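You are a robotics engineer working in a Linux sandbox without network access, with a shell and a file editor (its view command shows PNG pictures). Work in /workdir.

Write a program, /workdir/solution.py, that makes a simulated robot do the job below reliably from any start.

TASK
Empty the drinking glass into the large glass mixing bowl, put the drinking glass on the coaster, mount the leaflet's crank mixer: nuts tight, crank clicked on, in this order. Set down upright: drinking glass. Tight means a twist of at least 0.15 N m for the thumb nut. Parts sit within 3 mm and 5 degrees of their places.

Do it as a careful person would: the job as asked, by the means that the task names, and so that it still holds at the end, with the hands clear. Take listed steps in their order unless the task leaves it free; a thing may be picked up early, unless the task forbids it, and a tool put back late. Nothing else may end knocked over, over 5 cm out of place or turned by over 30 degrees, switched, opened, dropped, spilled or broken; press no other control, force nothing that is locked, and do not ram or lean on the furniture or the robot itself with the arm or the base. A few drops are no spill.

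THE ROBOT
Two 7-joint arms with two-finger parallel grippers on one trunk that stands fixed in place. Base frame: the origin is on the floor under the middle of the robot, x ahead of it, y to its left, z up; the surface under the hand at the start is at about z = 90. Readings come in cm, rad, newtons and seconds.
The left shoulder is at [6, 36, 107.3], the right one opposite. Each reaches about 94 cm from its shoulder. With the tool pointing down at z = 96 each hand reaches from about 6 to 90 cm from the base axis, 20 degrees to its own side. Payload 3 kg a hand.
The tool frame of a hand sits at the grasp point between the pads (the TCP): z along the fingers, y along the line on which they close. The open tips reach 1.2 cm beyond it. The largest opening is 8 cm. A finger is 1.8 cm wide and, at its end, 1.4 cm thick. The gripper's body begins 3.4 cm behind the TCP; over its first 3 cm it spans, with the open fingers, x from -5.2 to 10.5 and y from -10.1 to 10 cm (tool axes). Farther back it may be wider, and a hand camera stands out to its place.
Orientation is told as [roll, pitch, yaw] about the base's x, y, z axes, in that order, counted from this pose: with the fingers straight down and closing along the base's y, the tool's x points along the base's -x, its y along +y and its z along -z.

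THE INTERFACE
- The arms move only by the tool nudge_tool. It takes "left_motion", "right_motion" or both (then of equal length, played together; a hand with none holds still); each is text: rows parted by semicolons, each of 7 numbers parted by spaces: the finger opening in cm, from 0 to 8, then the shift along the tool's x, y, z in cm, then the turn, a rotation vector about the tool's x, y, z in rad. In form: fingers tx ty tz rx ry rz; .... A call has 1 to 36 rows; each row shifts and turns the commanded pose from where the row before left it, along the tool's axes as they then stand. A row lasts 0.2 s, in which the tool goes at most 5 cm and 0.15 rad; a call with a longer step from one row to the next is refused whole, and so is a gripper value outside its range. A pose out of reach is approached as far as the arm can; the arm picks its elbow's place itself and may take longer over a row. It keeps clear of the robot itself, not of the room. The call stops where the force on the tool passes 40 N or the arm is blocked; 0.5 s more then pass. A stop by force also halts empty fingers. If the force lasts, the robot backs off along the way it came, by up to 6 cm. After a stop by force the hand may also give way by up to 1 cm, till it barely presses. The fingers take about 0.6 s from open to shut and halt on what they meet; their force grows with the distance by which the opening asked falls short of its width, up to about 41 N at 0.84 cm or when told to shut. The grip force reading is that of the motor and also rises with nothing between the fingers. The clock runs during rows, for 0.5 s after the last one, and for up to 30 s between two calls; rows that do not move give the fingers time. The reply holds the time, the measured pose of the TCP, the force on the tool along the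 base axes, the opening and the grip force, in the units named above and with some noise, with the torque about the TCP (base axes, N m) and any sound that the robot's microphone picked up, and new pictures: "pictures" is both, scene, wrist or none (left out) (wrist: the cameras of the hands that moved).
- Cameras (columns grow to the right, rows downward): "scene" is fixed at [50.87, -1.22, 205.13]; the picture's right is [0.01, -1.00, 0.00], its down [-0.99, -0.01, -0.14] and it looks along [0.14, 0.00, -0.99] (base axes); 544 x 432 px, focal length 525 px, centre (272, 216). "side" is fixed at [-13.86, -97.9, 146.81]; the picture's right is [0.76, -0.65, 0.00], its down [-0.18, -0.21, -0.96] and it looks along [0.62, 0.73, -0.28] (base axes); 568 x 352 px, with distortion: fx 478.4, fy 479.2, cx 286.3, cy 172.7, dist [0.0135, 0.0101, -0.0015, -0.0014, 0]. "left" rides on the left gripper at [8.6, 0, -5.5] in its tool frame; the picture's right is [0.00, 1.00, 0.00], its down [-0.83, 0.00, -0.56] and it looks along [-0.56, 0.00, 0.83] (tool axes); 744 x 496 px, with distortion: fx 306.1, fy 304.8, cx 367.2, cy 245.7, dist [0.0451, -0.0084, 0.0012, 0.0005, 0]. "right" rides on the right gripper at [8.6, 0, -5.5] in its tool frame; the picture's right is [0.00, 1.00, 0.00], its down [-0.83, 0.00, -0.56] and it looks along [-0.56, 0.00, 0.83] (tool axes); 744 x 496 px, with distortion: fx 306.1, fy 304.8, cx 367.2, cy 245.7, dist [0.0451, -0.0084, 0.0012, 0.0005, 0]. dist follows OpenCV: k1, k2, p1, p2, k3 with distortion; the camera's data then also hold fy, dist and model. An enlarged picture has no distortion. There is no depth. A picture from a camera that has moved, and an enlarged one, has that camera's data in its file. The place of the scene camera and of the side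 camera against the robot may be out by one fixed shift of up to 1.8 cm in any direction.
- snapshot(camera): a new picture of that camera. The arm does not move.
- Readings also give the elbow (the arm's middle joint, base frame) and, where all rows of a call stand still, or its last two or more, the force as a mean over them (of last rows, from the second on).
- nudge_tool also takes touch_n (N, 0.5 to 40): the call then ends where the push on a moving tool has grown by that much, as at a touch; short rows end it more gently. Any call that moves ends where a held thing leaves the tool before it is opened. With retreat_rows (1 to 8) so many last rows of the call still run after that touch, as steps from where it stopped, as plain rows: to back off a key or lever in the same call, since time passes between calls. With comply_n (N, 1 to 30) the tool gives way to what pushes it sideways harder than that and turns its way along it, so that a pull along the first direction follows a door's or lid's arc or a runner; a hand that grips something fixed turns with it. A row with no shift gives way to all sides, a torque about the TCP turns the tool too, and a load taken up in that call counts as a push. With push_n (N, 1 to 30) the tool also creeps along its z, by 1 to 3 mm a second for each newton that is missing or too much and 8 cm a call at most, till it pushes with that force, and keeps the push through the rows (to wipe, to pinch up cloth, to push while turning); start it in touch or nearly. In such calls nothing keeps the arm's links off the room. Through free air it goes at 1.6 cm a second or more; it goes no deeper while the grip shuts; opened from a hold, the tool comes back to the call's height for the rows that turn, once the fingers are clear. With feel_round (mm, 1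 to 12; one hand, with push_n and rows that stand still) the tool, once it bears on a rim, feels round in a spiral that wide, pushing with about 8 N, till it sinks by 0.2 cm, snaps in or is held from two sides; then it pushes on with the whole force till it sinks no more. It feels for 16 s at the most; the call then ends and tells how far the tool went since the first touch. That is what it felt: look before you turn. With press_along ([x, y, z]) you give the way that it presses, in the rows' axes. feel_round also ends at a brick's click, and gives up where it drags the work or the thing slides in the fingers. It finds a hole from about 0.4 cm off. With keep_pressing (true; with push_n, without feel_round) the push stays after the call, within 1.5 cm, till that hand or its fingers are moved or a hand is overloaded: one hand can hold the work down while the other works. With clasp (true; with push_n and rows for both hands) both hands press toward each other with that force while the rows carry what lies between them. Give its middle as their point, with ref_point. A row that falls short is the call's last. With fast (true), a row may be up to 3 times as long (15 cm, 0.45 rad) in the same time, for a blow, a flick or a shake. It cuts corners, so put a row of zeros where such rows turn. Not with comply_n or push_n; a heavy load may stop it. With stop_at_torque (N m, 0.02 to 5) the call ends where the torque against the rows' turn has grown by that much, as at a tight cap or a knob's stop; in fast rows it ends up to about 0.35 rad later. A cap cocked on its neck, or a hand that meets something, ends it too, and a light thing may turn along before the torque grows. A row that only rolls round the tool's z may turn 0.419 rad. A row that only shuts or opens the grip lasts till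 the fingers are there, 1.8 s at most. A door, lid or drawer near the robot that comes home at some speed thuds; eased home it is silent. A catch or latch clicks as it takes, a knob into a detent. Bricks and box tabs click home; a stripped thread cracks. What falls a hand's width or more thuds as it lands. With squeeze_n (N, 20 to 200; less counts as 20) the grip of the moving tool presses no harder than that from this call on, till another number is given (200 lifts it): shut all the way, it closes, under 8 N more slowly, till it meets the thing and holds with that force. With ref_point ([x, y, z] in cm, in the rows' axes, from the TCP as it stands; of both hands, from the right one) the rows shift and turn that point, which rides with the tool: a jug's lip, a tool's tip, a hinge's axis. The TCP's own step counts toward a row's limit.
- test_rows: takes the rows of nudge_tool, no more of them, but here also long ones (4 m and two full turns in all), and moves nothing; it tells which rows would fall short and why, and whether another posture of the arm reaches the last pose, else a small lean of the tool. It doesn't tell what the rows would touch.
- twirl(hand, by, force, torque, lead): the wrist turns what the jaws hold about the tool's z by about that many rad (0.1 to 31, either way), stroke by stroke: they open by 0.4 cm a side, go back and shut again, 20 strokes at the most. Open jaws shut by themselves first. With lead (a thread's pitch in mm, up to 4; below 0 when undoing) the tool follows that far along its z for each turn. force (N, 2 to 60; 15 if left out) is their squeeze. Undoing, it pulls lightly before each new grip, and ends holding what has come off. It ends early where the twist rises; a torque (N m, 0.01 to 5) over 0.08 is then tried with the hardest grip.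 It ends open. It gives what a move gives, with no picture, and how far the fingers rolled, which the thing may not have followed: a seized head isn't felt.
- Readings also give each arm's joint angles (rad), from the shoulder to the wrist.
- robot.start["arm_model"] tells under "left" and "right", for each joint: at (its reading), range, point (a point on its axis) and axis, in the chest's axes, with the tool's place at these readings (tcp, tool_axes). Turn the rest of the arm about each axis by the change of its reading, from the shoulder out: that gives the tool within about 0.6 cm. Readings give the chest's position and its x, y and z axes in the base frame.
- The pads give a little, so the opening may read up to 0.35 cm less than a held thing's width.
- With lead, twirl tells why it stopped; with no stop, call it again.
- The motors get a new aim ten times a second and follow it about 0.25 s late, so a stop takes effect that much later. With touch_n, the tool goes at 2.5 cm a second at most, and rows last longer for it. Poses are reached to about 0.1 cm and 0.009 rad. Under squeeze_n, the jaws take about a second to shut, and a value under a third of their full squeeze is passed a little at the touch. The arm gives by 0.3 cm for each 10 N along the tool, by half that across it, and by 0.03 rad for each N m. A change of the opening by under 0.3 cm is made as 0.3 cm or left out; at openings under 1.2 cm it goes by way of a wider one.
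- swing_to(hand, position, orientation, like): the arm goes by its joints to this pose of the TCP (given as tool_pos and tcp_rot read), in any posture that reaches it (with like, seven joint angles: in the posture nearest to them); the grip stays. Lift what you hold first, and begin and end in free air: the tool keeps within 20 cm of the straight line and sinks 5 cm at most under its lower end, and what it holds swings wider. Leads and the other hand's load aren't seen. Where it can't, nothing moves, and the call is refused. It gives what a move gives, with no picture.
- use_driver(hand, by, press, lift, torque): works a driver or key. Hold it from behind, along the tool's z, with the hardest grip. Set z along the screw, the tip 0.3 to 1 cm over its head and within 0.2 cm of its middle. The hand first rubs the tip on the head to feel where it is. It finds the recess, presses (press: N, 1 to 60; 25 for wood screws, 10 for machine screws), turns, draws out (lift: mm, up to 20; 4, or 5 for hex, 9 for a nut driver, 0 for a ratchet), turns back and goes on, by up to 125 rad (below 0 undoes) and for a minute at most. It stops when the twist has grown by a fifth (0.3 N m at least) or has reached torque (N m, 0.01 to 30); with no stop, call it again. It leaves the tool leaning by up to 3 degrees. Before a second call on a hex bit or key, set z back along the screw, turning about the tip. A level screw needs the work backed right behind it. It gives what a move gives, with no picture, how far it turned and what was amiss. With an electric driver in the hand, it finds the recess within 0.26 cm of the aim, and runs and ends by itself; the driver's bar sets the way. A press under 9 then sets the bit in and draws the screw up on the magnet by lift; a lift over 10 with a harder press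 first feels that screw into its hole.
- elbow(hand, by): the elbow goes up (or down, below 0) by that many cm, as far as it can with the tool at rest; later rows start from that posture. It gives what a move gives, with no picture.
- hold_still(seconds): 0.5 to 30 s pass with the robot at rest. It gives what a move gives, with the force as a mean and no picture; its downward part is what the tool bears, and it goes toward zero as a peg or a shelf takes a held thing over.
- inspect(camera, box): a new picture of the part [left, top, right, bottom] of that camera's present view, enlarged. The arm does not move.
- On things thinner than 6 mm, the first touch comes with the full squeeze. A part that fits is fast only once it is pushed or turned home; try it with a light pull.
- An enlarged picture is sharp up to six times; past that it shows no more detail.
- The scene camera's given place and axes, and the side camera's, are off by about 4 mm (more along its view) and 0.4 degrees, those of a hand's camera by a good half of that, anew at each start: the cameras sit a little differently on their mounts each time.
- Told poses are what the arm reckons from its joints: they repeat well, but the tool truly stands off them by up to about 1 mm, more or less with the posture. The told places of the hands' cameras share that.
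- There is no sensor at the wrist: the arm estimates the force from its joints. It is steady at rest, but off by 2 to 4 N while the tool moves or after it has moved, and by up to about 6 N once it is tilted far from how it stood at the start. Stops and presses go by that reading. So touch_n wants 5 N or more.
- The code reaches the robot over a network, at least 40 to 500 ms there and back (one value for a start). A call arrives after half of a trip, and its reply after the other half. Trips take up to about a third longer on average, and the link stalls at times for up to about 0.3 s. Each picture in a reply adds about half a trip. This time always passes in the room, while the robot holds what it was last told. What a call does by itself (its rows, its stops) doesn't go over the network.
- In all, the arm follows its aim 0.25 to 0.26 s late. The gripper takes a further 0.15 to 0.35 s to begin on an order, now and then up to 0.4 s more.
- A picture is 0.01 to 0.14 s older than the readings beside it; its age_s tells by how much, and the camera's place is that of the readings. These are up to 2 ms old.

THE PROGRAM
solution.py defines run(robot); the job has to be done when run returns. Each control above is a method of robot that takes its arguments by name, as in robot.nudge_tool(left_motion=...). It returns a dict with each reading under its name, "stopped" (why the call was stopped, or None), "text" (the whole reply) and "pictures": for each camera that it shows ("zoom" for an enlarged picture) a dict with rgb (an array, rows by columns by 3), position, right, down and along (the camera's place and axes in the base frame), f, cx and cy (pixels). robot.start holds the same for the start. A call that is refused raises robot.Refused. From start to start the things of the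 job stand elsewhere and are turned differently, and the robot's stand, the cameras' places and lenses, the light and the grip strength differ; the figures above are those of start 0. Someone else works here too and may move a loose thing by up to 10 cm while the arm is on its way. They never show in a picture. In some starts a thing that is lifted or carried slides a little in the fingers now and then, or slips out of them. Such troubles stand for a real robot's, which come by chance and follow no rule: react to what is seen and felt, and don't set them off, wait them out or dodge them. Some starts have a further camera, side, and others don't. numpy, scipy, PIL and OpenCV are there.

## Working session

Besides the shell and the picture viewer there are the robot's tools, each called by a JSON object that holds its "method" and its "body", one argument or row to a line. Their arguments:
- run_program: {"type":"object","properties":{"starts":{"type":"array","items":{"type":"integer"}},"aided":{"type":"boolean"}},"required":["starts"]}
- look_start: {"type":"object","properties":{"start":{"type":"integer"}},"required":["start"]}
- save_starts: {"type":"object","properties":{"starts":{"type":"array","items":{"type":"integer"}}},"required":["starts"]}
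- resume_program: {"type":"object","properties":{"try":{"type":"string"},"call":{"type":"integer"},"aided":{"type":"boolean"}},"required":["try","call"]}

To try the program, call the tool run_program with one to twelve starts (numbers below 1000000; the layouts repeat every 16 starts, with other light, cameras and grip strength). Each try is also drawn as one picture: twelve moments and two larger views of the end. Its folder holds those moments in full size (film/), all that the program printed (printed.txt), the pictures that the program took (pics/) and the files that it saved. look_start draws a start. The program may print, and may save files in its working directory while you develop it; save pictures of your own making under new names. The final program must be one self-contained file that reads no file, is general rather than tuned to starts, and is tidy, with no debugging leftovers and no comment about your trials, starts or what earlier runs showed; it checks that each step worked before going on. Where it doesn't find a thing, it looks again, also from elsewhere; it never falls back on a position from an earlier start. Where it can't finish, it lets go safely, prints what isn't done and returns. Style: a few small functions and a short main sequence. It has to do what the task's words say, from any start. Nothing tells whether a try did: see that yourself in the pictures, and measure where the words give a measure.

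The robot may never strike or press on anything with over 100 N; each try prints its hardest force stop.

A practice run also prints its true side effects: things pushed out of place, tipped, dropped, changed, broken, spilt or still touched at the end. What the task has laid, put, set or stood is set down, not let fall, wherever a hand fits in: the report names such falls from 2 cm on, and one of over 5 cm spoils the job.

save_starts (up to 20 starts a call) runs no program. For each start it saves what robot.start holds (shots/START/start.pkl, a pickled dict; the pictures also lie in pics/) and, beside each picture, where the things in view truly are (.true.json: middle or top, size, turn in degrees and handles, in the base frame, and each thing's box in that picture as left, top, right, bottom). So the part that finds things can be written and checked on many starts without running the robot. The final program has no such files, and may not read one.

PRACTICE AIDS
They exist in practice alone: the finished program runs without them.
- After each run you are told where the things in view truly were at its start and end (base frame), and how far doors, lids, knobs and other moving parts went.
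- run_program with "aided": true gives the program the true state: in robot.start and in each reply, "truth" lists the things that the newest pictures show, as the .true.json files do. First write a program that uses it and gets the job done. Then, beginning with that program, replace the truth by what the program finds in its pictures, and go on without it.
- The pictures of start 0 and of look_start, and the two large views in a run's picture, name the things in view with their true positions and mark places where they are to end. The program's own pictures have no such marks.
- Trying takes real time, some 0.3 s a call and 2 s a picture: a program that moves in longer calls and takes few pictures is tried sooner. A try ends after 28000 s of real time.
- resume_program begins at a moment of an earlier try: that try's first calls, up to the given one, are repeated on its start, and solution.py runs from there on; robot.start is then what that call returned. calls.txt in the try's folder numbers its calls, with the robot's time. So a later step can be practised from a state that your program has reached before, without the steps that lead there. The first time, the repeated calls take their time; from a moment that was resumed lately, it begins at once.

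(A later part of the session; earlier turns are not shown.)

```bash
cd /workdir && cat src/e_arm.py src/f_plan.py
```

```text
# ---------------------------------------------------------------- the arms

HOME = [0, -0.8, -0.2, 2.3, -0.1, 1.6, -0.1]


class Arm:
    """An arm with its kinematics, its camera and the thing that it holds.

    grip: the held thing's pose in the tool's frame. exit: the way out while the hand is round a thing at rest."""

    def __init__(self, robot, side):
        start, model = robot.start, robot.start['arm_model'][side]
        chest = frame(start['chest axes'], start['chest position'])
        self.robot, self.side, self.sign = robot, side, 1 if side == 'left' else -1
        self.zero, self.limits = np.array(model['at']), np.array(model['range']) + [0.1, -0.1]
        self.limits[3, 0] = 0.6
        self.pivots, self.axes = apply(chest, model['point']), unit(np.array(model['axis'])) @ chest[:3, :3].T
        self.twists = np.array([np.pad(np.cross(axis, [X, Y, Z, -pivot]).T, ((0, 1), (0, 0)))
                                for axis, pivot in zip(self.axes, self.pivots)])
        self.tip = chest @ frame(model['tool_axes'], model['tcp'])
        self.park = tool_pose((35, 45 * self.sign, 125))
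        self.held = self.grasp = self.grip = None
        self.opening, self.correction, self.exit = 8.0, np.eye(4), []
        self.read(start)

    def read(self, reply):
        self.reply, self.joints = reply, np.array(reply[self.side + '_joint angles'])
        self.pose = tool_pose(reply[self.side + '_tool_pos'], *reply[self.side + '_tcp_rot'][::-1])
        self.width = reply[self.side + '_opening']
        if self.held:
            self.held.pose = self.pose @ self.grip
        return reply

    def forward(self, joints):
        """The tool's pose and each joint's pivot and axis."""
        angles = (joints - self.zero)[:, None, None]
        turns = np.eye(4) + sin(angles) * self.twists + (1 - cos(angles)) * self.twists @ self.twists
        links = np.array(list(accumulate(turns, np.matmul)))
        pivots, axes = np.einsum('nij,knj->kni', links[:, :3, :3], [self.pivots, self.axes])
        return links[-1] @ self.tip, pivots + links[:, :3, 3], axes

    def solve(self, goal, joints):
        """The joint angles with which the arm comes to goal from these, or None."""
        for _ in range(14):
            pose, pivots, axes = self.forward(joints)
            error = np.r_[(place(goal) - place(pose)) / 30, rotvec(goal, pose)]
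            if norm(error) < 0.003:
                return joints
            slopes = np.c_[np.cross(axes, place(pose) - pivots) / 30, axes]
            free = (2 * abs(self.limits.T - joints).min(0)).clip(0.05, 1)[:, None] * slopes
            step = free @ np.linalg.solve(slopes.T @ free + 1e-3 * np.eye(6), error * min(1, 0.4 / norm(error)))
            joints = (joints + step).clip(*self.limits.T)

    def stretch(self, tool):
        """How far the wrist is from the shoulder."""
        return norm(apply(tool, -21 * Z) - self.pivots[0])

    def rows(self, way, step, angle):
        poses = [self.pose]
        for pose in way:
            poses += between(poses[-1], pose, step, angle)
        return [[*place(change), *rotvec(change)] for change in inv(poses[:-1]) @ poses[1:]]

    def motion(self, rows):
        return {self.side + '_motion': '; '.join(' '.join(f'{value:.4f}' for value in (self.opening, *row)) for row in rows)}

    def reaches(self, way):
        """Whether the robot says that the arm can follow a way from where it is."""
        rows = np.array(self.rows(way, 100, 2))[:36]
        allowed = (norm(rows[:, :3], axis=1).cumsum() < 390) & (norm(rows[:, 3:], axis=1).cumsum() < 12)
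        return 'short' not in self.robot.test_rows(**self.motion(rows[allowed]))['text']

    def send(self, rows, **options):
        return self.read(self.robot.nudge_tool(**self.motion(rows), pictures='none', **options))

    def move(self, *way, step=4.0, angle=0.12, **options):
        """Goes through the poses. Tells whether it came through without a stop."""
        rows = self.rows(way, step, angle)
        for first in range(0, len(rows), 36):
            if self.send(rows[first:first + 36], **options)['stopped']:
                return False
        return norm(place(self.pose) - place(way[-1])) < 1.5

    def go(self, *way, **options):
        if not self.move(*way, **options) and (self.reply['stopped'] or not self.move(way[-1], **options)):
            raise Trouble(f"the {self.side} arm fell short: {self.reply['stopped'] or 'out of reach'}")

    def feel(self, *way, step=0.25):
        """Goes gently through the poses, up to a touch. Tells how far short of the last one it stopped."""
        self.move(*way, step=step, angle=0.03, touch_n=6)
        return norm(place(self.pose) - place(way[-1]))

    def creep(self, pose):
        """Feels its way to a pose and tells whether it got there. One touch alone may be noise."""
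        return any(self.feel(pose) < 0.6 for _ in range(2))

    def drag(self, move, force):
        """Shifts the hand with what it is round, up to a force. Tells how far it came."""
        start = place(self.pose)
        self.move(shift(*move) @ self.pose, step=0.4, touch_n=force)
        self.exit = [shift(*place(self.pose) - start) @ pose for pose in self.exit]
        return (place(self.pose) - start) * [1, 1, 0]

    def swing_home(self):
        """Rises clear of the table and goes by the joints to the parking place, in the usual posture."""
        self.move(shift(z=max(0, 123 - self.pose[2, 3])) @ self.pose)
        if self.pose[2, 3] < 117:
            raise Trouble(f'the {self.side} arm cannot rise')
        self.read(self.robot.swing_to(hand=self.side, position=place(self.park).tolist(), orientation=[0, 0, 0], like=HOME))

    def spare_roll(self):
        """How far the wrist can still roll back and on about the tool's z."""
        tool, _, axes = self.forward(self.joints)
        return np.sort((self.limits[6] + [0.15, -0.15] - self.joints[6]) * np.sign(axes[6] @ tool[:3, 2]))

    def roll(self, angle, step=0.4, sink=0.0, **options):
        count = int(abs(angle) / step) + 1
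        return self.send([(0, 0, sink, 0, 0, 0)] + [(0, 0, 0, 0, 0, angle / count)] * count, **options)

    def set_fingers(self, opening):
        self.opening = min(opening, 8)
        self.send(np.zeros((1, 6)))

    @property
    def load(self):
        return self.held and (self.held.shape, self.grip)

    def snapshot(self):
        return self.robot.snapshot(camera=self.side)['pictures'][self.side]

    def view(self, picture, pose, with_load=True):
        screens = [(fingers(round(self.width, 1)), pose)]
        if with_load and self.held and self.held.kind != 'glass':
            screens.append((self.held.shape, pose @ self.grip))
        return View(picture, pose @ self.correction @ inv(pose), screens)

    def calibrate(self, shots):
        """Finds the camera's true place from pictures of the open fingers, each with the tool's pose."""
        views = [View(picture, inv(pose)) for picture, pose in shots]
        fits = [fit(OPEN_PADS, shift(*views[0].camera[:3, 2] * depth), views, [0.5] * 3 + [0.003] * 3,
                    (0.5, 0.25, 0.12, 0.06, 0.03), shift(*views[0].eye)) for depth in (0, -0.5, 0.5, -1, 1)]
        self.correction = inv(max(fits, key=lambda found: found[1])[0])


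# ---------------------------------------------------------------- planning

# What a grasp is good for; each does for the ones before it as well.
SHOVE, CARRY, MOUNT = range(3)
# pose: of the tool in the part's frame. aside: how far to the side the hand comes down before it slides in.
Grasp = namedtuple('Grasp', 'pose width opening cost use aside')
# poses: those that a part may take in the frame of the base. depth: how far above them it hovers first.
Seat = namedtuple('Seat', 'base poses depth')
# way: to a hover near the part. entry: from there to the grasp. push: a shift to make instead of taking the part.
Plan = namedtuple('Plan', 'arm grasp way entry push', defaults=[None])
ALL_ROUND = range(0, 360, 15)
REACH = 80.5


def either_side(middle, *offsets):
    return sorted({sign * middle + side * offset for offset in (0, *offsets) for sign in (1, -1) for side in (1, -1)})


def grasps(use, point, width, spins, leans, skews=(0,), backs=(0,), cost=0.0, spare=1.6, aside=0.0):
    """Ways to close on a point of a part. The hand is spun about the part's z, skewed about x,
    leans about its line of closing (degrees) and stands back along its fingers."""
    spins, skews, leans = [[(turn(axis, radians(angle)), abs(angle)) for angle in angles]
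                           for axis, angles in ((Z, spins), (X, skews), (Y, leans))]
    centre, tips = shift(*point), [turn(Y, pi) @ shift(z=-back) for back in backs]
    return [Grasp(centre @ spun @ skewed @ leaning @ tip, width, min(width + spare, 8),
                  cost + min(skew, abs(skew - 90)) / 60 + (tip[2, 3] - backs[0]) / 2 + (use == MOUNT) * lean / 100, use, aside)
            for (spun, _), (skewed, skew), (leaning, lean), tip in product(spins, skews, leans, tips)]


def spares(shape, grasp):
    """Whether the open hand comes to a grasp without touching the part."""
    points = apply(inv(grasp.pose), shape.edges[::2, :3])
    return min(fingers(grasp.opening).distance(np.r_[points, points + Z, points + 2 * Z], 1), PALM.distance(points, 1)) > 0.22


@lru_cache
def grasps_of(kind):
    level, across = [angle + 90 for angle in either_side(90, 10, 20)], either_side(90, *range(7, 57, 7))
    if kind == 'glass':
        sets = [grasps(MOUNT, (0, 0, 8.0), 7.8, ALL_ROUND, (0, 6, 12), aside=side) for side in (3.1, -3.1)]
    elif kind == 'bowl':
        sets = [grasps(MOUNT, apply(turn(Z, radians(spin)), (0, 11.1 * side, 9.6)), 0.5, [spin], [0], [-8 * side], spare=3)
                for spin, side in product(ALL_ROUND, (1, -1))]
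    elif kind == 'bridge':
        sets = [grasps(MOUNT, (x, 0, 0), 4.8, (0, 180), either_side(0, 20), cost=abs(x) / 8, spare=2.2) for x in (0, 5, -5)]
    elif kind == 'gearbox':
        sets = [grasps(MOUNT, (0, 0, 2.1), 4, (0, 180), either_side(0, 15), spare=2),
                grasps(MOUNT, (0, 0, 4.7), 1, ALL_ROUND, either_side(0, 20), cost=0.5)]
    elif kind == 'nut':
        sets = [grasps(MOUNT, (0, 0, 1.45), 2.65, range(0, 360, 10), [0], spare=1.3),
                grasps(MOUNT, (0, 0, 1.1), 2.65, ALL_ROUND, either_side(20, 10), backs=[0.6], cost=0.3, spare=1.3),
                *[grasps(CARRY, (0, 0, z), 2.65, range(0, 360, 30), either_side(60, 4, 8, 14) + either_side(150, 4),
                         backs=(0.6, 0.95), spare=1.3)
                  for z in (0.8, 1.1, 1.35)]]
    elif kind == 'crank':
        sets = [grasps(MOUNT, (0, 0, 1.5), 2.2, (0, 180), [0]),
                grasps(CARRY, (5.6, 0, 3.6), 2.35, either_side(90, 10, 20), either_side(75, 8, 16, 24, 32), backs=(0.3, 0.6)),
                *[grasps(CARRY, point, width, (90, -90), across, (80, 90, 100), (0.3, 0.6), 0.3)
                  for point, width in (((2.9, 0, 0.55), 1.1), ((0, 0, 0.95), 1.9), ((5.6, 0, 2.3), 4.6))]]
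    else:
        sets = [*[grasps(MOUNT, (0, 0, z), 1.4, ALL_ROUND, either_side(lean), backs=[0.3 * (lean > 0)])
                  for lean, z in ((0, 1.95), (10, 1.8), (20, 1.85), (40, 1.9), (55, 1.82), (65, 1.77), (72, 1.72))],
                grasps(CARRY, (0, 0, 0.1), 3.7, level, across, either_side(0, 10, 20), (0.2, 0.7), 0.1, spare=1.3),
                grasps(CARRY, (0, 0, 1.75), 1.4, level, across, either_side(0, 12), [0.6], 0.5),
                grasps(CARRY, (0, 0, -2.65), 0.5, level, either_side(90, 7, 14), either_side(0, 12), [0.6], 0.4, spare=2),
                grasps(CARRY, (0, 0, -0.5), 1.8, (0, 180), across, range(69, 112, 7), [2.25], 0.7, spare=1.4),
                grasps(CARRY, (0, 0, -7.2), 2.7, level, across, either_side(0, 9), (0.3, 0.7), 0.6, spare=2),
                grasps(SHOVE, (0, 0, -7), 2.7, level, across, either_side(36, 9, 18), (0.3, 0.7), spare=2.8)]
    return [grasp for grasp in sum(sets, []) if grasp.use == MOUNT or spares(SHAPES[kind], grasp)]


class Room:
    """Points on all that is in the way, and the test of moves against them."""

    def __init__(self, things, clutter):
        self.points = np.vstack([clutter, *[apply(thing.pose, thing.shape.cloud) for thing in things]])
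        self.tree = cKDTree(self.points)
        self.ceiling = 2 + max(apply(thing.pose, thing.shape.corners)[:, 2].max() for thing in things if thing.kind != 'leaflet')

    def gap(self, shape, pose):
        corners = apply(pose, shape.corners)
        low, high = corners.min(0), corners.max(0)
        if low[2] < TABLE:
            return -1
        near = self.points[self.tree.query_ball_point((low + high) / 2, norm(high - low) / 2 + 1)]
        return shape.distance(apply(inv(pose), near[near[:, 2] > low[2] - 2]), min(1.5, low[2] - TABLE))

    def hand_gap(self, tool, opening):
        return self.gap(PALM, tool) if self.gap(fingers(opening), tool) > 0.14 else -1

    def grasp_gap(self, tool, opening):
        """As hand_gap, but it also counts how near the fingers come to what stands beside them."""
        return min(self.hand_gap(tool, opening), 1.5 * self.gap(fingers(opening), shift(z=0.9) @ tool))

    def arm_gap(self, arm, joints):
        tool, pivots, _ = arm.forward(joints)
        balls = np.r_[[apply(tool, -21 * Z)], np.linspace(pivots[5], pivots[3], 6)]
        return np.minimum(self.tree.query(balls)[0], balls[:, 2] - TABLE).min() - 6.5

    def trace(self, arm, joints, way, opening, load=None, least=0.25):
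        """The joint angles at the end of a way of tool poses, or None if it is blocked or out of reach.

        load: the shape of what is held and its pose in the hand."""
        legs = [between(*pair, 1.8, 0.12) for pair in zip(way, way[1:])]
        for pose in [pose for leg in legs for pose in leg[::-3][::-1]]:
            joints = arm.solve(pose, joints)
            if joints is None or joints[5] < 0.2 or self.arm_gap(arm, joints) < 0:
                return None
        for pose in sum(legs, [])[::-1]:
            if self.hand_gap(pose, opening) < least or load and self.gap(load[0], pose @ load[1]) < 0.1:
                return None
        return joints

    def raised(self, arm, tool, load=None):
        """The pose above tool at which the hand and its load pass over everything, drawn in to be in reach."""
        corners = np.vstack([PALM.corners, 1.5 * Z, *([apply(load[1], load[0].corners)] if load else [])])
        tool = shift(z=max(0, self.ceiling - apply(tool, corners)[:, 2].min())) @ tool
        inward = unit((arm.pivots[0] - place(tool)) * [1, 1, 0])
        return shift(*inward * max(0, arm.stretch(tool) - 79) * 1.15) @ tool

    def route(self, arm, joints, start, end, opening, load=None, least=0.25):
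        """A way from one tool pose to another, over the top if they are far apart, and the joint angles then, or None."""
        if norm(place(end) - place(start)) < 4 and norm(rotvec(end, start)) < 0.3:
            if (reached := self.trace(arm, joints, [start, end], opening, load, least)) is not None:
                return [end], reached
        first, last = self.raised(arm, start, load), self.raised(arm, end, load)
        middle = (place(first) + place(last) + place(arm.park)) / 3 * [1, 1, 0] + Z * max(first[2, 3], last[2, 3])
        for yaw in (None, 0, pi / 2, -pi / 2):
            via = [] if yaw is None else [self.raised(arm, tool_pose(middle, yaw), load)]
            way = [start, first, *via, last, end]
            if (reached := self.trace(arm, joints, way, opening, load, least)) is not None:
                return way[1:], reached


def entries(tool, part_pose, grasp):
    """Ways by which the open hand may come to a grasp, as shifts of the tool."""
    along = tool[:3, 2]
    if grasp.aside:
        aside = np.cross(tool[:3, 1], -part_pose[:3, 2]) * grasp.aside
        return [[aside + 5 * Z, aside]]
    ways = [[-5 * along], [-3 * along], [-10 * along]]
    if abs(tool[2, 1]) < 0.2 and along[2] > -0.95:
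        ways += [[4 * Z], [(0.5 * Z - 7 * unit(along * [1, 1, 0])), 0.5 * Z]]
    return ways


def plan_entry(room, arm, part, grasp, least):
    """The way to a hover near the part, the way on to the grasp and the joint angles there, or None."""
    tool = part.pose @ grasp.pose
    for steps in entries(tool, part.pose, grasp):
        entry = [shift(*step) @ tool for step in steps] + [tool]
        if room.hand_gap(entry[0], grasp.opening) > least and arm.stretch(entry[0]) < REACH:
            route = room.route(arm, arm.joints, arm.pose, entry[0], grasp.opening, None, least)
            if route and (joints := room.trace(arm, route[1], entry, grasp.opening, None, least)) is not None:
                return route[0], entry, joints


def plan_lift(room, arm, joints, tool, part, grip, width, least):
    """The way up with a part, if need be first sideways, and the joint angles then, or None."""
    slides = [[1.3 * Z, (reach * cos(angle), reach * sin(angle), 1.3)] for reach in (3, 6, 10, 14) for angle in radians(ALL_ROUND)]
    for steps in [[10.5 * Z if part.hangs else 2.5 * Z], *slides]:
        lift = [shift(*step) @ tool for step in steps]
        if min(room.hand_gap(lift[-1], width), room.gap(part.shape, lift[-1] @ grip) + least - 0.1) > least:
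            lift.append(room.raised(arm, lift[-1], (part.shape, grip)))
            if (reached := room.trace(arm, joints, [lift[0], *lift], width, (part.shape, grip), least)) is not None:
                return lift, reached


def release_opening(grasp):
    return min(grasp.width + 1, 8)


def plan_delivery(room, arm, joints, lead, shape, grip, grasp, seats, suits=None, slack=0.0):
    """The seat, the part's pose on it and the way to a hover over that from the end of the way lead, or None.

    slack: how far above the seat the hand may have to stop."""
    opening, start, ranked = release_opening(grasp), lead[-1], []
    for seat in seats:
        for pose in seat.poses:
            tool = shift(z=slack) @ seat.base.pose @ pose @ inv(grip)
            way = [shift(z=seat.depth) @ tool, tool, *[shift(*step) @ tool for step in entries(tool, tool @ grip, grasp)[0][::-1]]]
            if max(map(arm.stretch, way)) < REACH and (gap := room.hand_gap(tool, opening)) > 0.3:
                ranked.append((norm(rotvec(tool, start)) / 3 - gap, seat, pose, way))
    for _, seat, pose, way in sorted(ranked, key=lambda choice: choice[0])[:14]:
        route = room.route(arm, joints, start, way[0], grasp.width, (shape, grip))
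        if route and room.trace(arm, route[1], way, opening) is not None and arm.reaches([*lead, *route[0], *way]):
            if not suits or suits(arm, grip, seat.base.pose @ pose):
                return seat, pose, route[0]


def open_grasps(arms, part, use, failed):
    """The arms and grasps for a part that are in reach, clear of the table and unlike the failed ones, handiest first."""
    choices = [grasp for grasp in grasps_of(part.kind) if grasp.use >= use]
    tools = part.pose @ np.array([grasp.pose for grasp in choices])
    usable = (tools[:, 2, 2] < -0.3) & ((tools[:, 2, :3] @ PALM.corners.T).min(1) + tools[:, 2, 3] > TABLE + 0.3)
    for tool in failed:
        usable &= norm((tools - tool) @ np.diag([6, 6, 6, 1]), axis=(1, 2)) > 2.5
    efforts = [grasp.cost for grasp in choices] + tools[:, 2, 2] + 0.1 * tools[:, 0, 0] + abs(tools[:, 2, 1])
    ranked = []
    for arm in arms:
        stretch = norm(tools[:, :3, 3] - 21 * tools[:, :3, 2] - arm.pivots[0], axis=1)
        ranked += [(efforts[i] + max(0, stretch[i] - 60) / 40, arm, choices[i])
                   for i in np.flatnonzero(usable & (stretch < REACH))]
    return [(arm, grasp) for _, arm, grasp in sorted(ranked, key=lambda choice: choice[0])]


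def plan_move(room, choices, part, seats, suits=None, margins=(1.0, 0.6, 0.3)):
    """The first of the choices of arm and grasp that takes a part to one of the seats, with most room, or None."""
    gaps = {}
    for least in margins:
        tries = 0
        for arm, grasp in choices:
            if id(grasp) not in gaps:
                gaps[id(grasp)] = room.grasp_gap(part.pose @ grasp.pose, grasp.opening)
            if gaps[id(grasp)] < least or (tries := tries + 1) > 10 and tries % 5:
                continue
            if entry := plan_entry(room, arm, part, grasp, least):
                grip = inv(grasp.pose)
                lift = plan_lift(room, arm, entry[2], entry[1][-1], part, grip, grasp.width, least)
                if lift and plan_delivery(room, arm, lift[1], entry[0] + entry[1] + lift[0], part.shape, grip, grasp, seats, suits):
                    return Plan(arm, grasp, *entry[:2])
            if tries > 80:
                break


def plan_shove(room, choices, part):
    """A plan that pushes a lying beater out into the open with the hand loosely round it, or None."""
    tall = cKDTree(room.points[room.points[:, 2] > TABLE + 7, :2])
    for least, (arm, grasp) in product((0.8, 0.3), choices):
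        tool = part.pose @ grasp.pose
        if room.hand_gap(tool, grasp.opening) > least and (entry := plan_entry(room, arm, part, grasp, least)):
            pushes = [part.pose[:3, 1] * length + 0.1 * Z for length in (7, -7, 5, -5)]
            for push in sorted(pushes, key=lambda push: -tall.query((place(tool) + push)[:2])[0])[:2]:
                if room.trace(arm, entry[2], [tool, shift(*push) @ tool], grasp.opening, None, least) is not None:
                    return Plan(arm, grasp, *entry[:2], push)


def plan_pour(room, arm, grip, bowl):
    """The way to the bowl and the tool poses that tip the glass over it, away from the camera, or None."""
    load, tilts = (SHAPES['glass'], grip), np.arange(0, 109, 4)
    lip = shift(-4.06, 0, -10.8) @ turn(Z, -heading(-grip[0]))
    inward = unit((arm.pivots[0] - bowl.at) * [1, 1, 0])
    for rise, draw, swing in product((0, 1.5, 3, 4.5), (0, 2.5, 5), radians([-60, -45, -75, -30, -90, 60, 45, 75])):
        way = [shift(*bowl.at + inward * (draw + np.interp(tilt, (0, 30), (6, 0)))
                     + Z * np.interp(tilt, (0, 65), (23.5, 15 + rise))) @ turn(Z, heading(inward) + swing)
               @ turn(Y, radians(tilt)) @ lip @ inv(grip) for tilt in tilts]
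        if room.hand_gap(way[-1], 8) > 1 and (route := room.route(arm, arm.joints, arm.pose, way[0], 8, load)):
            if room.trace(arm, route[1], way, 8, load, 1) is not None and arm.reaches(route[0] + way):
                return route[0], way
```

```bash
cd /workdir && cat src/g_job.py
```

```text
# ---------------------------------------------------------------- looking, taking and putting

# Where a hand looks the table over from: x, y on its own side, z and pitch.
LOOKOUTS = [(52, 34, 128, 0.3), (68, 30, 124, 0.15), (68, 8, 122, 0), (50, 8, 128, 0.3)]
# For each part: what it goes on, its poses there and how far above them it is clear of that.
MOUNTS = {
    'glass': ('coaster', [all_ways(shift(z=0.6), 24)], 2),
    'bridge': ('bowl', [all_ways(turn(Z, pi / 2) @ shift(z=11.35), 2)], 3),
    'beater': ('bridge', [[shift(x) @ spin for spin in all_ways(shift(), 24)] for x in (HOLE, -HOLE)], 10.6),
    'gearbox': ('bridge', [all_ways(shift(z=0.68), 2)], 3.2),
    'nut': ('bridge', [[shift(x) @ spin for spin in all_ways(shift(z=1.68), 24)] for x in (STUD, -STUD)], 2.2),
    'crank': ('gearbox', [all_ways(shift(z=4.1), 2)], 1.7),
}
# A held part may be as it was, have sagged or have turned: the support that each needs more, and the doubt.
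SLIDES = [(0, [0.03] * 3 + [0.003] * 3), (0.02, [0.04, 0.04, 0.6] + [0.003] * 3), (0.06, [0.4] * 3 + [0.12] * 3)]
# Larger slips: out of the fingers and about their line, or down and about any axis of the tool.
PIVOTS = [turn(Y, angle / 10) @ shift(z=out) for angle, out in product(range(-11, 12), np.arange(0, 3, 0.4))]
TWISTS = [(shift(z=-sag), turn(axis, angle)) for sag, axis, angle in product((0, 1), (X, Y, Z), (-0.6, -0.3, 0.3, 0.6))]
# Where a part is tried, along the tool's x and y, till it goes home.
AIMS = [(0, 0), (0.13, 0), (-0.13, 0), (0, 0.13), (0, -0.13), *product((0.18, -0.18), repeat=2)]


class Cell:
    """The arms and what is known of the table.

    failed: tool poses of grasps that did not work. glimpses: near views in which a thing was missed.
    slid: how far the bowl has been slid aside. planned: the stops for the part that was last taken."""

    def __init__(self, robot):
        self.robot, self.arms = robot, [Arm(robot, side) for side in ('left', 'right')]
        self.things, self.failed, self.glimpses = [], [], []
        self.surveys, self.slid, self.bowl_doubted = 0, np.zeros(3), False
        self.clutter = self.places = self.planned = None
        self.table = Thing('coaster', shift(z=TABLE))

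    def all(self, kind, loose=False):
        found = [thing for thing in self.things if thing.kind == kind and not (loose and thing.base)]
        if not found:
            raise Trouble(f'the {kind} is not to be seen')
        return found

    def holder(self):
        return next((arm for arm in self.arms if arm.held), None)

    def others(self, *but):
        return [thing for thing in self.things if thing not in (*but, *[arm.held for arm in self.arms])]

    def screens(self, *but):
        return [(thing.shape, thing.pose) for thing in self.others(*but) if thing.kind != 'glass']

    def room(self, *but):
        return Room(self.others(*but), self.clutter)

    def stack(self, thing):
        """A thing and all that is seated on it."""
        return [thing, *[part for rider in self.things if rider.base is thing for part in self.stack(rider)]]

    def relocate(self, thing, pose):
        """Moves a thing with all that is on it. The seated gearbox takes the bridge along."""
        change = pose @ inv(thing.pose)
        for part in self.stack(thing.kind == 'gearbox' and thing.base or thing):
            part.pose = change @ part.pose

    def route(self, arm, goal):
        """A way to a pose high over the table, or None."""
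        route = self.things and self.room().route(arm, arm.joints, arm.pose, goal, round(arm.width, 1), arm.load, -2)
        way = route[0] if route else [shift(z=max(0, 122 - arm.pose[2, 3])) @ arm.pose, goal]
        return way if arm.reaches(way) else None

    def make_way(self, arm=None):
        """Parks the arms but this one and one that steadies something."""
        for other in self.arms:
            if other is not arm and not other.exit and norm(place(other.pose) - place(other.park)) > 2:
                if way := self.route(other, other.park):
                    other.go(*way)
                if not other.held and (not way or abs(other.joints - HOME).max() > 0.8):
                    other.swing_home()

    def survey(self):
        """Looks the table over, each time from other places, and finds anew what is not where it was."""
        views, self.glimpses, self.planned = self.glimpses, [], None
        back, yaw = [(0, 0), (8, 0.4), (3, -0.4)][self.surveys % 3]
        for arm in self.arms:
            self.make_way(arm)
            shots = []
            if not arm.held and arm.opening < 8:
                arm.set_fingers(8)
            for x, y, z, pitch in LOOKOUTS:
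                if way := self.route(arm, tool_pose((x - back, y * arm.sign, z), yaw * arm.sign, 0 if arm.held else pitch)):
                    arm.go(*way)
                shots.append((arm.snapshot(), arm.pose))
            if not self.surveys:
                arm.calibrate(shots)
            views += [arm.view(*shot) for shot in shots]
        self.surveys += 1
        lost = [thing for thing in self.others() if not thing.base and not self.finds_again(thing, views)]
        known = [thing for thing in self.things if thing not in lost]
        self.things = find_things(views, known)
        for old in lost:
            new = next((thing for thing in self.things[len(known):] if thing.kind == old.kind), None)
            if new and len(self.stack(old)) > 1:
                self.relocate(old, shift(*new.at - old.at) @ old.pose)
                self.things[self.things.index(new)], old.score = old, new.score
            elif not new and old.kind not in MOUNTS:
                self.things.append(old)
        self.clutter, self.places = find_clutter(views, self.others())

    def finds_again(self, thing, views):
        screens = screens_of(self.others(thing))
        pose, score = thing.refit(best_views(views, thing.middle, 4, []) or views, doubt_of(thing.kind, thing.pose), screens)
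        return min(score, thing.score) > NEEDED[thing.kind] and thing.distance(pose) < 0.8

    def look(self, arm):
        """A view from the arm's camera. The hold on its load is measured in it."""
        picture = arm.snapshot()
        if arm.held:
            self.measure_hold(arm, arm.view(picture, arm.pose, False))
        return arm.view(picture, arm.pose)

    def measure_hold(self, arm, view):
        def refit(cost, doubt, guess=None):
            return *part.refit([view], doubt, screens, shift(*place(arm.pose)), guess), cost
        part, screens = arm.held, self.screens()
        finds = [refit(*slide) for slide in SLIDES]
        if max(score for _, score, _ in finds) < 0.62:
            guesses = likeliest(part.shape, [arm.pose @ pivot @ arm.grip for pivot in PIVOTS], [view])
            finds += [refit(0.1, SLIDES[2][1], guess) for guess in guesses[:5]]
        if max(score for _, score, _ in finds) < 0.4:
            finds += [refit(0.17, SLIDES[2][1], sag @ arm.pose @ twist @ arm.grip) for sag, twist in TWISTS]
        pose, score, cost = max(finds, key=lambda find: find[1] - find[2])
        if score - cost < 0.25 or arm.width < 0.2:
            raise Trouble(f'the {part.kind} has slipped in the hand')
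        part.pose, arm.grip = pose, inv(arm.pose) @ pose

    def measure(self, thing, views):
        """Sets a thing's pose from near views. Tells how far that is from the one known before."""
        screens = self.screens(thing)
        if thing.kind == 'bowl' and views[-1].camera[2, 2] > -0.97:
            return self.mind_bowl(thing, views)
        if max(view.sees(apply(thing.pose, thing.shape.cloud), screens).mean() for view in views) < 0.05:
            return 0
        pose, score = thing.search(views, screens)
        if score < 0.27:
            thing.score, self.glimpses = 0, views[-1:]
            raise Trouble(f'the {thing.kind} is not where it was')
        moved = thing.distance(pose)
        if stands_level(thing.kind, thing.pose) and stands_level(thing.kind, pose):
            pose = shift(*place(pose)[:2], thing.at[2]) @ turn(Z, heading(pose[:3, 0]))
        self.relocate(thing, pose)
        return moved

    def mind_bowl(self, bowl, views):
        """Seen aslant, the rim is too faint to be measured. It can raise a doubt, but only once in a row."""
        pose, score = bowl.refit(views, doubt_of('bowl', bowl.pose), self.screens(bowl))
        doubted, self.bowl_doubted = self.bowl_doubted, score < 0.12 or bowl.distance(pose) > 1.2
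        if self.bowl_doubted and not doubted:
            raise Trouble('the bowl may not be where it was')
        return 0

    def overview(self):
        """Measures the bowl from straight above, where its rim shows truly, and returns that view."""
        bowl = self.all('bowl')[0]
        free = sorted([arm for arm in self.arms if not arm.held], key=lambda arm: -arm.sign * bowl.at[1])
        for arm, yaw in product(free, (0, 0.6, 1.2, 1.6)):
            tool = tool_pose((0, 0, 0), yaw * arm.sign, 0.6)
            tool = shift(*bowl.at + 36 * Z - apply(tool, (8.6, 0, -5.5))) @ tool
            if arm.stretch(tool) < 78:
                self.make_way(arm)
                if way := self.route(arm, tool):
                    arm.set_fingers(8)
                    arm.go(*way)
                    view = self.look(arm)
                    self.measure(bowl, [view])
                    return view
        raise Trouble('the bowl is out of reach')

    def seats(self, kind):
        """The seats for a kind of part that are still free."""
        base, sites, depth = MOUNTS[kind]
        base = self.all(base)[0]
        taken = [thing.at for thing in self.things if thing.kind == kind and thing.base]
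        return [Seat(base, poses, depth) for poses in sites if all(norm(place(base.pose @ poses[0]) - at) > 2 for at in taken)]

    def note_seat(self, part):
        """Notes a loose part as seated if it lies in one of its places."""
        for seat in self.seats(part.kind):
            pose = min(seat.base.pose @ np.array(seat.poses), key=part.distance)
            if part.distance(pose) < 0.9:
                part.base, part.pose = seat.base, pose

    def stops(self, part):
        """The seats for a part, then places on the table to take it anew, each with the test that it leads on."""
        room, stops = self.room(part), [(self.seats(part.kind), None)]
        rests = {'beater': [turn(Y, 1.48)], 'crank': [shift(), part.pose], 'nut': [turn(Y, 0.2), turn(Y, 1.75)]}
        spots = {tuple(min(self.places, key=lambda spot: norm(spot - (44, y)))) for y in (0, 18, -18)}
        for rest in rests.get(part.kind, [shift()]):
            def leads_on(arm, grip, pose, seats=stops[-1][0], use=MOUNT if len(stops) == 1 else CARRY, known={}):
                if (key := (use, pose.tobytes())) not in known:
                    staged = Thing(part.kind, pose)
                    known[key] = plan_move(room, open_grasps(self.arms, staged, use, []), staged, seats, None, [1.0])
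                return known[key]
            poses = all_ways(resting(part.kind, rest), 12)
            stops.append(([Seat(self.table, [shift(*spot) @ pose for pose in poses], 2) for spot in spots], leads_on))
        return stops

    def plan(self, parts, suits=None):
        """A part, and a plan that takes it to its seat, or else to a stop on the way, or else pushes it free; or None."""
        self.make_way()
        for level, part in product(range(3), parts):
            room, stops = self.room(part), self.stops(part)
            if level < len(stops):
                choices = open_grasps(self.arms, part, CARRY if level else MOUNT, self.failed)
                plan = plan_move(room, choices, part, stops[level][0], stops[level][1] or suits)
            else:
                plan = part.kind == 'beater' and plan_shove(room, open_grasps(self.arms, part, SHOVE, self.failed), part)
            if plan:
                self.planned = stops
                return part, plan
        self.failed.clear()

    def reach_for(self, part, choices):
        """Brings an open hand round the bowl or a part on it, by the first arm and grasp that will do. Returns the arm."""
        room = self.room(*self.stack(part.base)) if part.base else self.room()
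        for arm, grasp in choices:
            self.make_way(arm)
            if (entry := plan_entry(room, arm, part, grasp, 0.3)) and arm.reaches(entry[0] + entry[1]):
                self.approach(room, part, Plan(arm, grasp, *entry[:2]))
                return arm
        raise Trouble(f'no hand can get at the {part.kind}')

    def approach(self, room, part, plan):
        """Brings the open hand round a part, minding the part on the way."""
        arm, grasp = plan.arm, plan.grasp
        self.failed.append(plan.entry[-1])
        arm.set_fingers(grasp.opening)
        arm.go(*plan.way)
        views = [self.look(arm)]
        self.measure(part, views)
        tool = part.pose @ grasp.pose
        if norm(rotvec(tool, plan.entry[-1])) > 0.35 or room.hand_gap(shift(z=0.3) @ tool, grasp.opening) < 0.1:
            raise Trouble(f'the {part.kind} cannot be taken as planned')
        steps = [place(pose - plan.entry[-1]) for pose in plan.entry[:-1]]
        entry = [shift(*step) @ tool for step in (*steps, 0.8 * unit(steps[-1]))]
        arm.go(entry[0])
        arm.grasp, arm.exit = grasp, entry[-2::-1]
        if not all(map(arm.creep, entry[1:])):
            raise Trouble(f'the hand met something on its way to the {part.kind}')
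        self.measure(part, [*views, self.look(arm)])
        if norm(rotvec(part.pose @ grasp.pose, tool)) > 0.25 or not arm.creep(part.pose @ grasp.pose):
            raise Trouble(f'the hand does not get round the {part.kind}')
        self.failed.pop()

    def close(self, arm, part):
        """Shuts the hand on a part and measures the part as the fingers have lined it up."""
        arm.set_fingers(0)
        off_middle = apply(inv(arm.pose) @ part.pose, place(arm.grasp.pose))[1]
        self.relocate(part, shift(*-off_middle * arm.pose[:3, 1]) @ part.pose)
        self.failed.append(arm.pose)
        if arm.width < 0.2 or abs(arm.width - arm.grasp.width) > 0.8 or self.measure(part, [self.look(arm)]) > 1.6:
            part.score = 0
            raise Trouble(f'the fingers have no good hold on the {part.kind}')
        self.failed.pop()

    def take(self, part, plan):
        arm = plan.arm
        self.approach(self.room(part), part, plan)
        if plan.push is not None:
            arm.drag(plan.push, 6)
            raise Trouble(f'the {part.kind} had to be pushed free')
        self.close(arm, part)
        arm.held, arm.grip = part, inv(arm.pose) @ part.pose
        for least in (1.0, 0.6, 0.3, 0):
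            if lift := plan_lift(self.room(), arm, arm.joints, arm.pose, part, arm.grip, round(arm.width, 1), least):
                break
        else:
            self.failed.append(arm.pose)
            raise Trouble(f'there is no way to lift the {part.kind}')
        arm.exit = []
        arm.go(*lift[0], step=2.5)
        self.look(arm)
        return arm

    def align(self, arm, seat, pose, height, asides=()):
        """Brings the load to a height over its seat, by what the camera shows of both."""
        def hover():
            return shift(z=height) @ seat.base.pose @ pose @ inv(arm.grip)
        views, room = [], self.room()
        for aside in asides:
            tool = shift(*unit(hover()[:3, 1] * [1, 1, 0]) * aside) @ hover()
            if room.trace(arm, arm.joints, [arm.pose, tool], round(arm.width, 1), arm.load) is not None:
                arm.go(tool)
                views.append(self.look(arm))
        for _ in range(4):
            arm.go(hover())
            views.append(self.look(arm))
            if seat.base is not self.table:
                self.measure(seat.base, views)
            if arm.held.distance(hover() @ arm.grip) < 0.4:
                return
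        raise Trouble(f'the {arm.held.kind} does not come into line')

    def sink(self, arm, tool, top, bottom, step):
        """Goes down between two heights over a tool pose, first by short steps that steer it onto the plumb line."""
        return all(arm.feel(shift(z=z) @ tool, step=step) < 0.3 for z in (top - 0.2, top - 0.5, top - 0.8, bottom))

    def lower(self, arm, seat, pose, offset):
        """Lowers the load onto its seat, offset along the tool's x and y. Tells whether it went all the way."""
        part, staged, height = arm.held, seat.base is self.table, seat.depth
        self.align(arm, seat, pose, height, (3.5, -3.5) * (not staged and part.kind in ('gearbox', 'nut', 'crank')))
        if height > 5:
            if not self.sink(arm, seat.base.pose @ pose @ inv(arm.grip), height, 2.4, 0.4):
                return False
            self.align(arm, seat, pose, height := 2.4)
        goal = seat.base.pose @ pose
        self.sink(arm, goal @ inv(arm.grip) @ shift(*offset), height, -0.3, 0.12)
        self.look(arm)
        return abs(apply(part.pose, part.shape.corners) - apply(goal, part.shape.corners))[:, 2].max() < (1 if staged else 0.45)

    def release(self, arm, part):
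        arm.held, arm.exit = None, []
        arm.set_fingers(release_opening(arm.grasp))
        arm.go(*[shift(*step) @ arm.pose for step in entries(arm.pose, part.pose, arm.grasp)[0][::-1]], step=2)

    def put(self, arm):
        """Puts the load on its seat, or else at a stop on the way."""
        self.make_way(arm)
        part, room, stops = arm.held, self.room(), (self.planned or self.stops(arm.held))[arm.grasp.use < MOUNT:]
        for stop in stops + [(seats, None) for seats, suits in stops if suits]:
            if delivery := plan_delivery(room, arm, arm.joints, [arm.pose], part.shape, arm.grip, arm.grasp, *stop, 0.3):
                break
        else:
            self.set_down(arm)
            raise Trouble(f'there is no way to carry the {part.kind} on')
        seat, pose, way = delivery
        arm.go(*way)
        for offset in AIMS:
            if self.lower(arm, seat, pose, offset):
                break
            arm.go(shift(z=seat.depth + (seat.base.pose @ pose)[2, 3] - part.at[2]) @ arm.pose, step=1)
        else:
            raise Trouble(f'the {part.kind} does not go home')
        if part.kind == 'crank' and seat.base is not self.table:
            self.click(arm)
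            part.base, pose = seat.base, shift(z=-0.7) @ pose
        self.release(arm, part)
        part.pose = seat.base.pose @ pose
        if not part.base:
            self.measure(part, [self.look(arm)])
        if seat.base is self.table:
            part.settle(self.things)

    def click(self, arm):
        clicked = (any('snap' in arm.send(np.zeros((8, 6)), push_n=push)['text'] for push in (20, 30))
                   or 'snap' in arm.send([(0, 0, 0.04, 0, 0, 0)] * 8)['text'])
        arm.send(np.zeros((8, 6)), push_n=5)
        if not clicked:
            raise Trouble('the crank does not click on')

    def set_down(self, arm):
        """Lowers the load onto a bare place as the hand holds it, till it touches, and lets go."""
        part, spot = arm.held, min(self.places, key=lambda spot: norm(spot - (44, 18 * arm.sign)))
        arm.move(shift(z=max(0, 120 - arm.pose[2, 3])) @ arm.pose)
        arm.go(shift(*spot - part.middle[:2]) @ arm.pose)
        arm.feel(shift(z=TABLE + 1 - arm.pose[2, 3]) @ arm.pose, step=0.4)
        self.release(arm, part)

    def let_go(self):
        """Frees the hands from what they are round, and from a load that has slipped out of place."""
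        reply = self.robot.hold_still(seconds=1)
        for arm in self.arms:
            arm.read(reply)
            if arm.held and arm.width < 0.2:
                self.things.remove(arm.held)
                arm.held = None
            if way := arm.exit:
                arm.held, arm.exit = None, []
                arm.set_fingers(arm.grasp.opening)
                arm.move(*way, step=1)
        if arm := self.holder():
            try:
                self.look(arm)
            except Trouble:
                self.set_down(arm)
```

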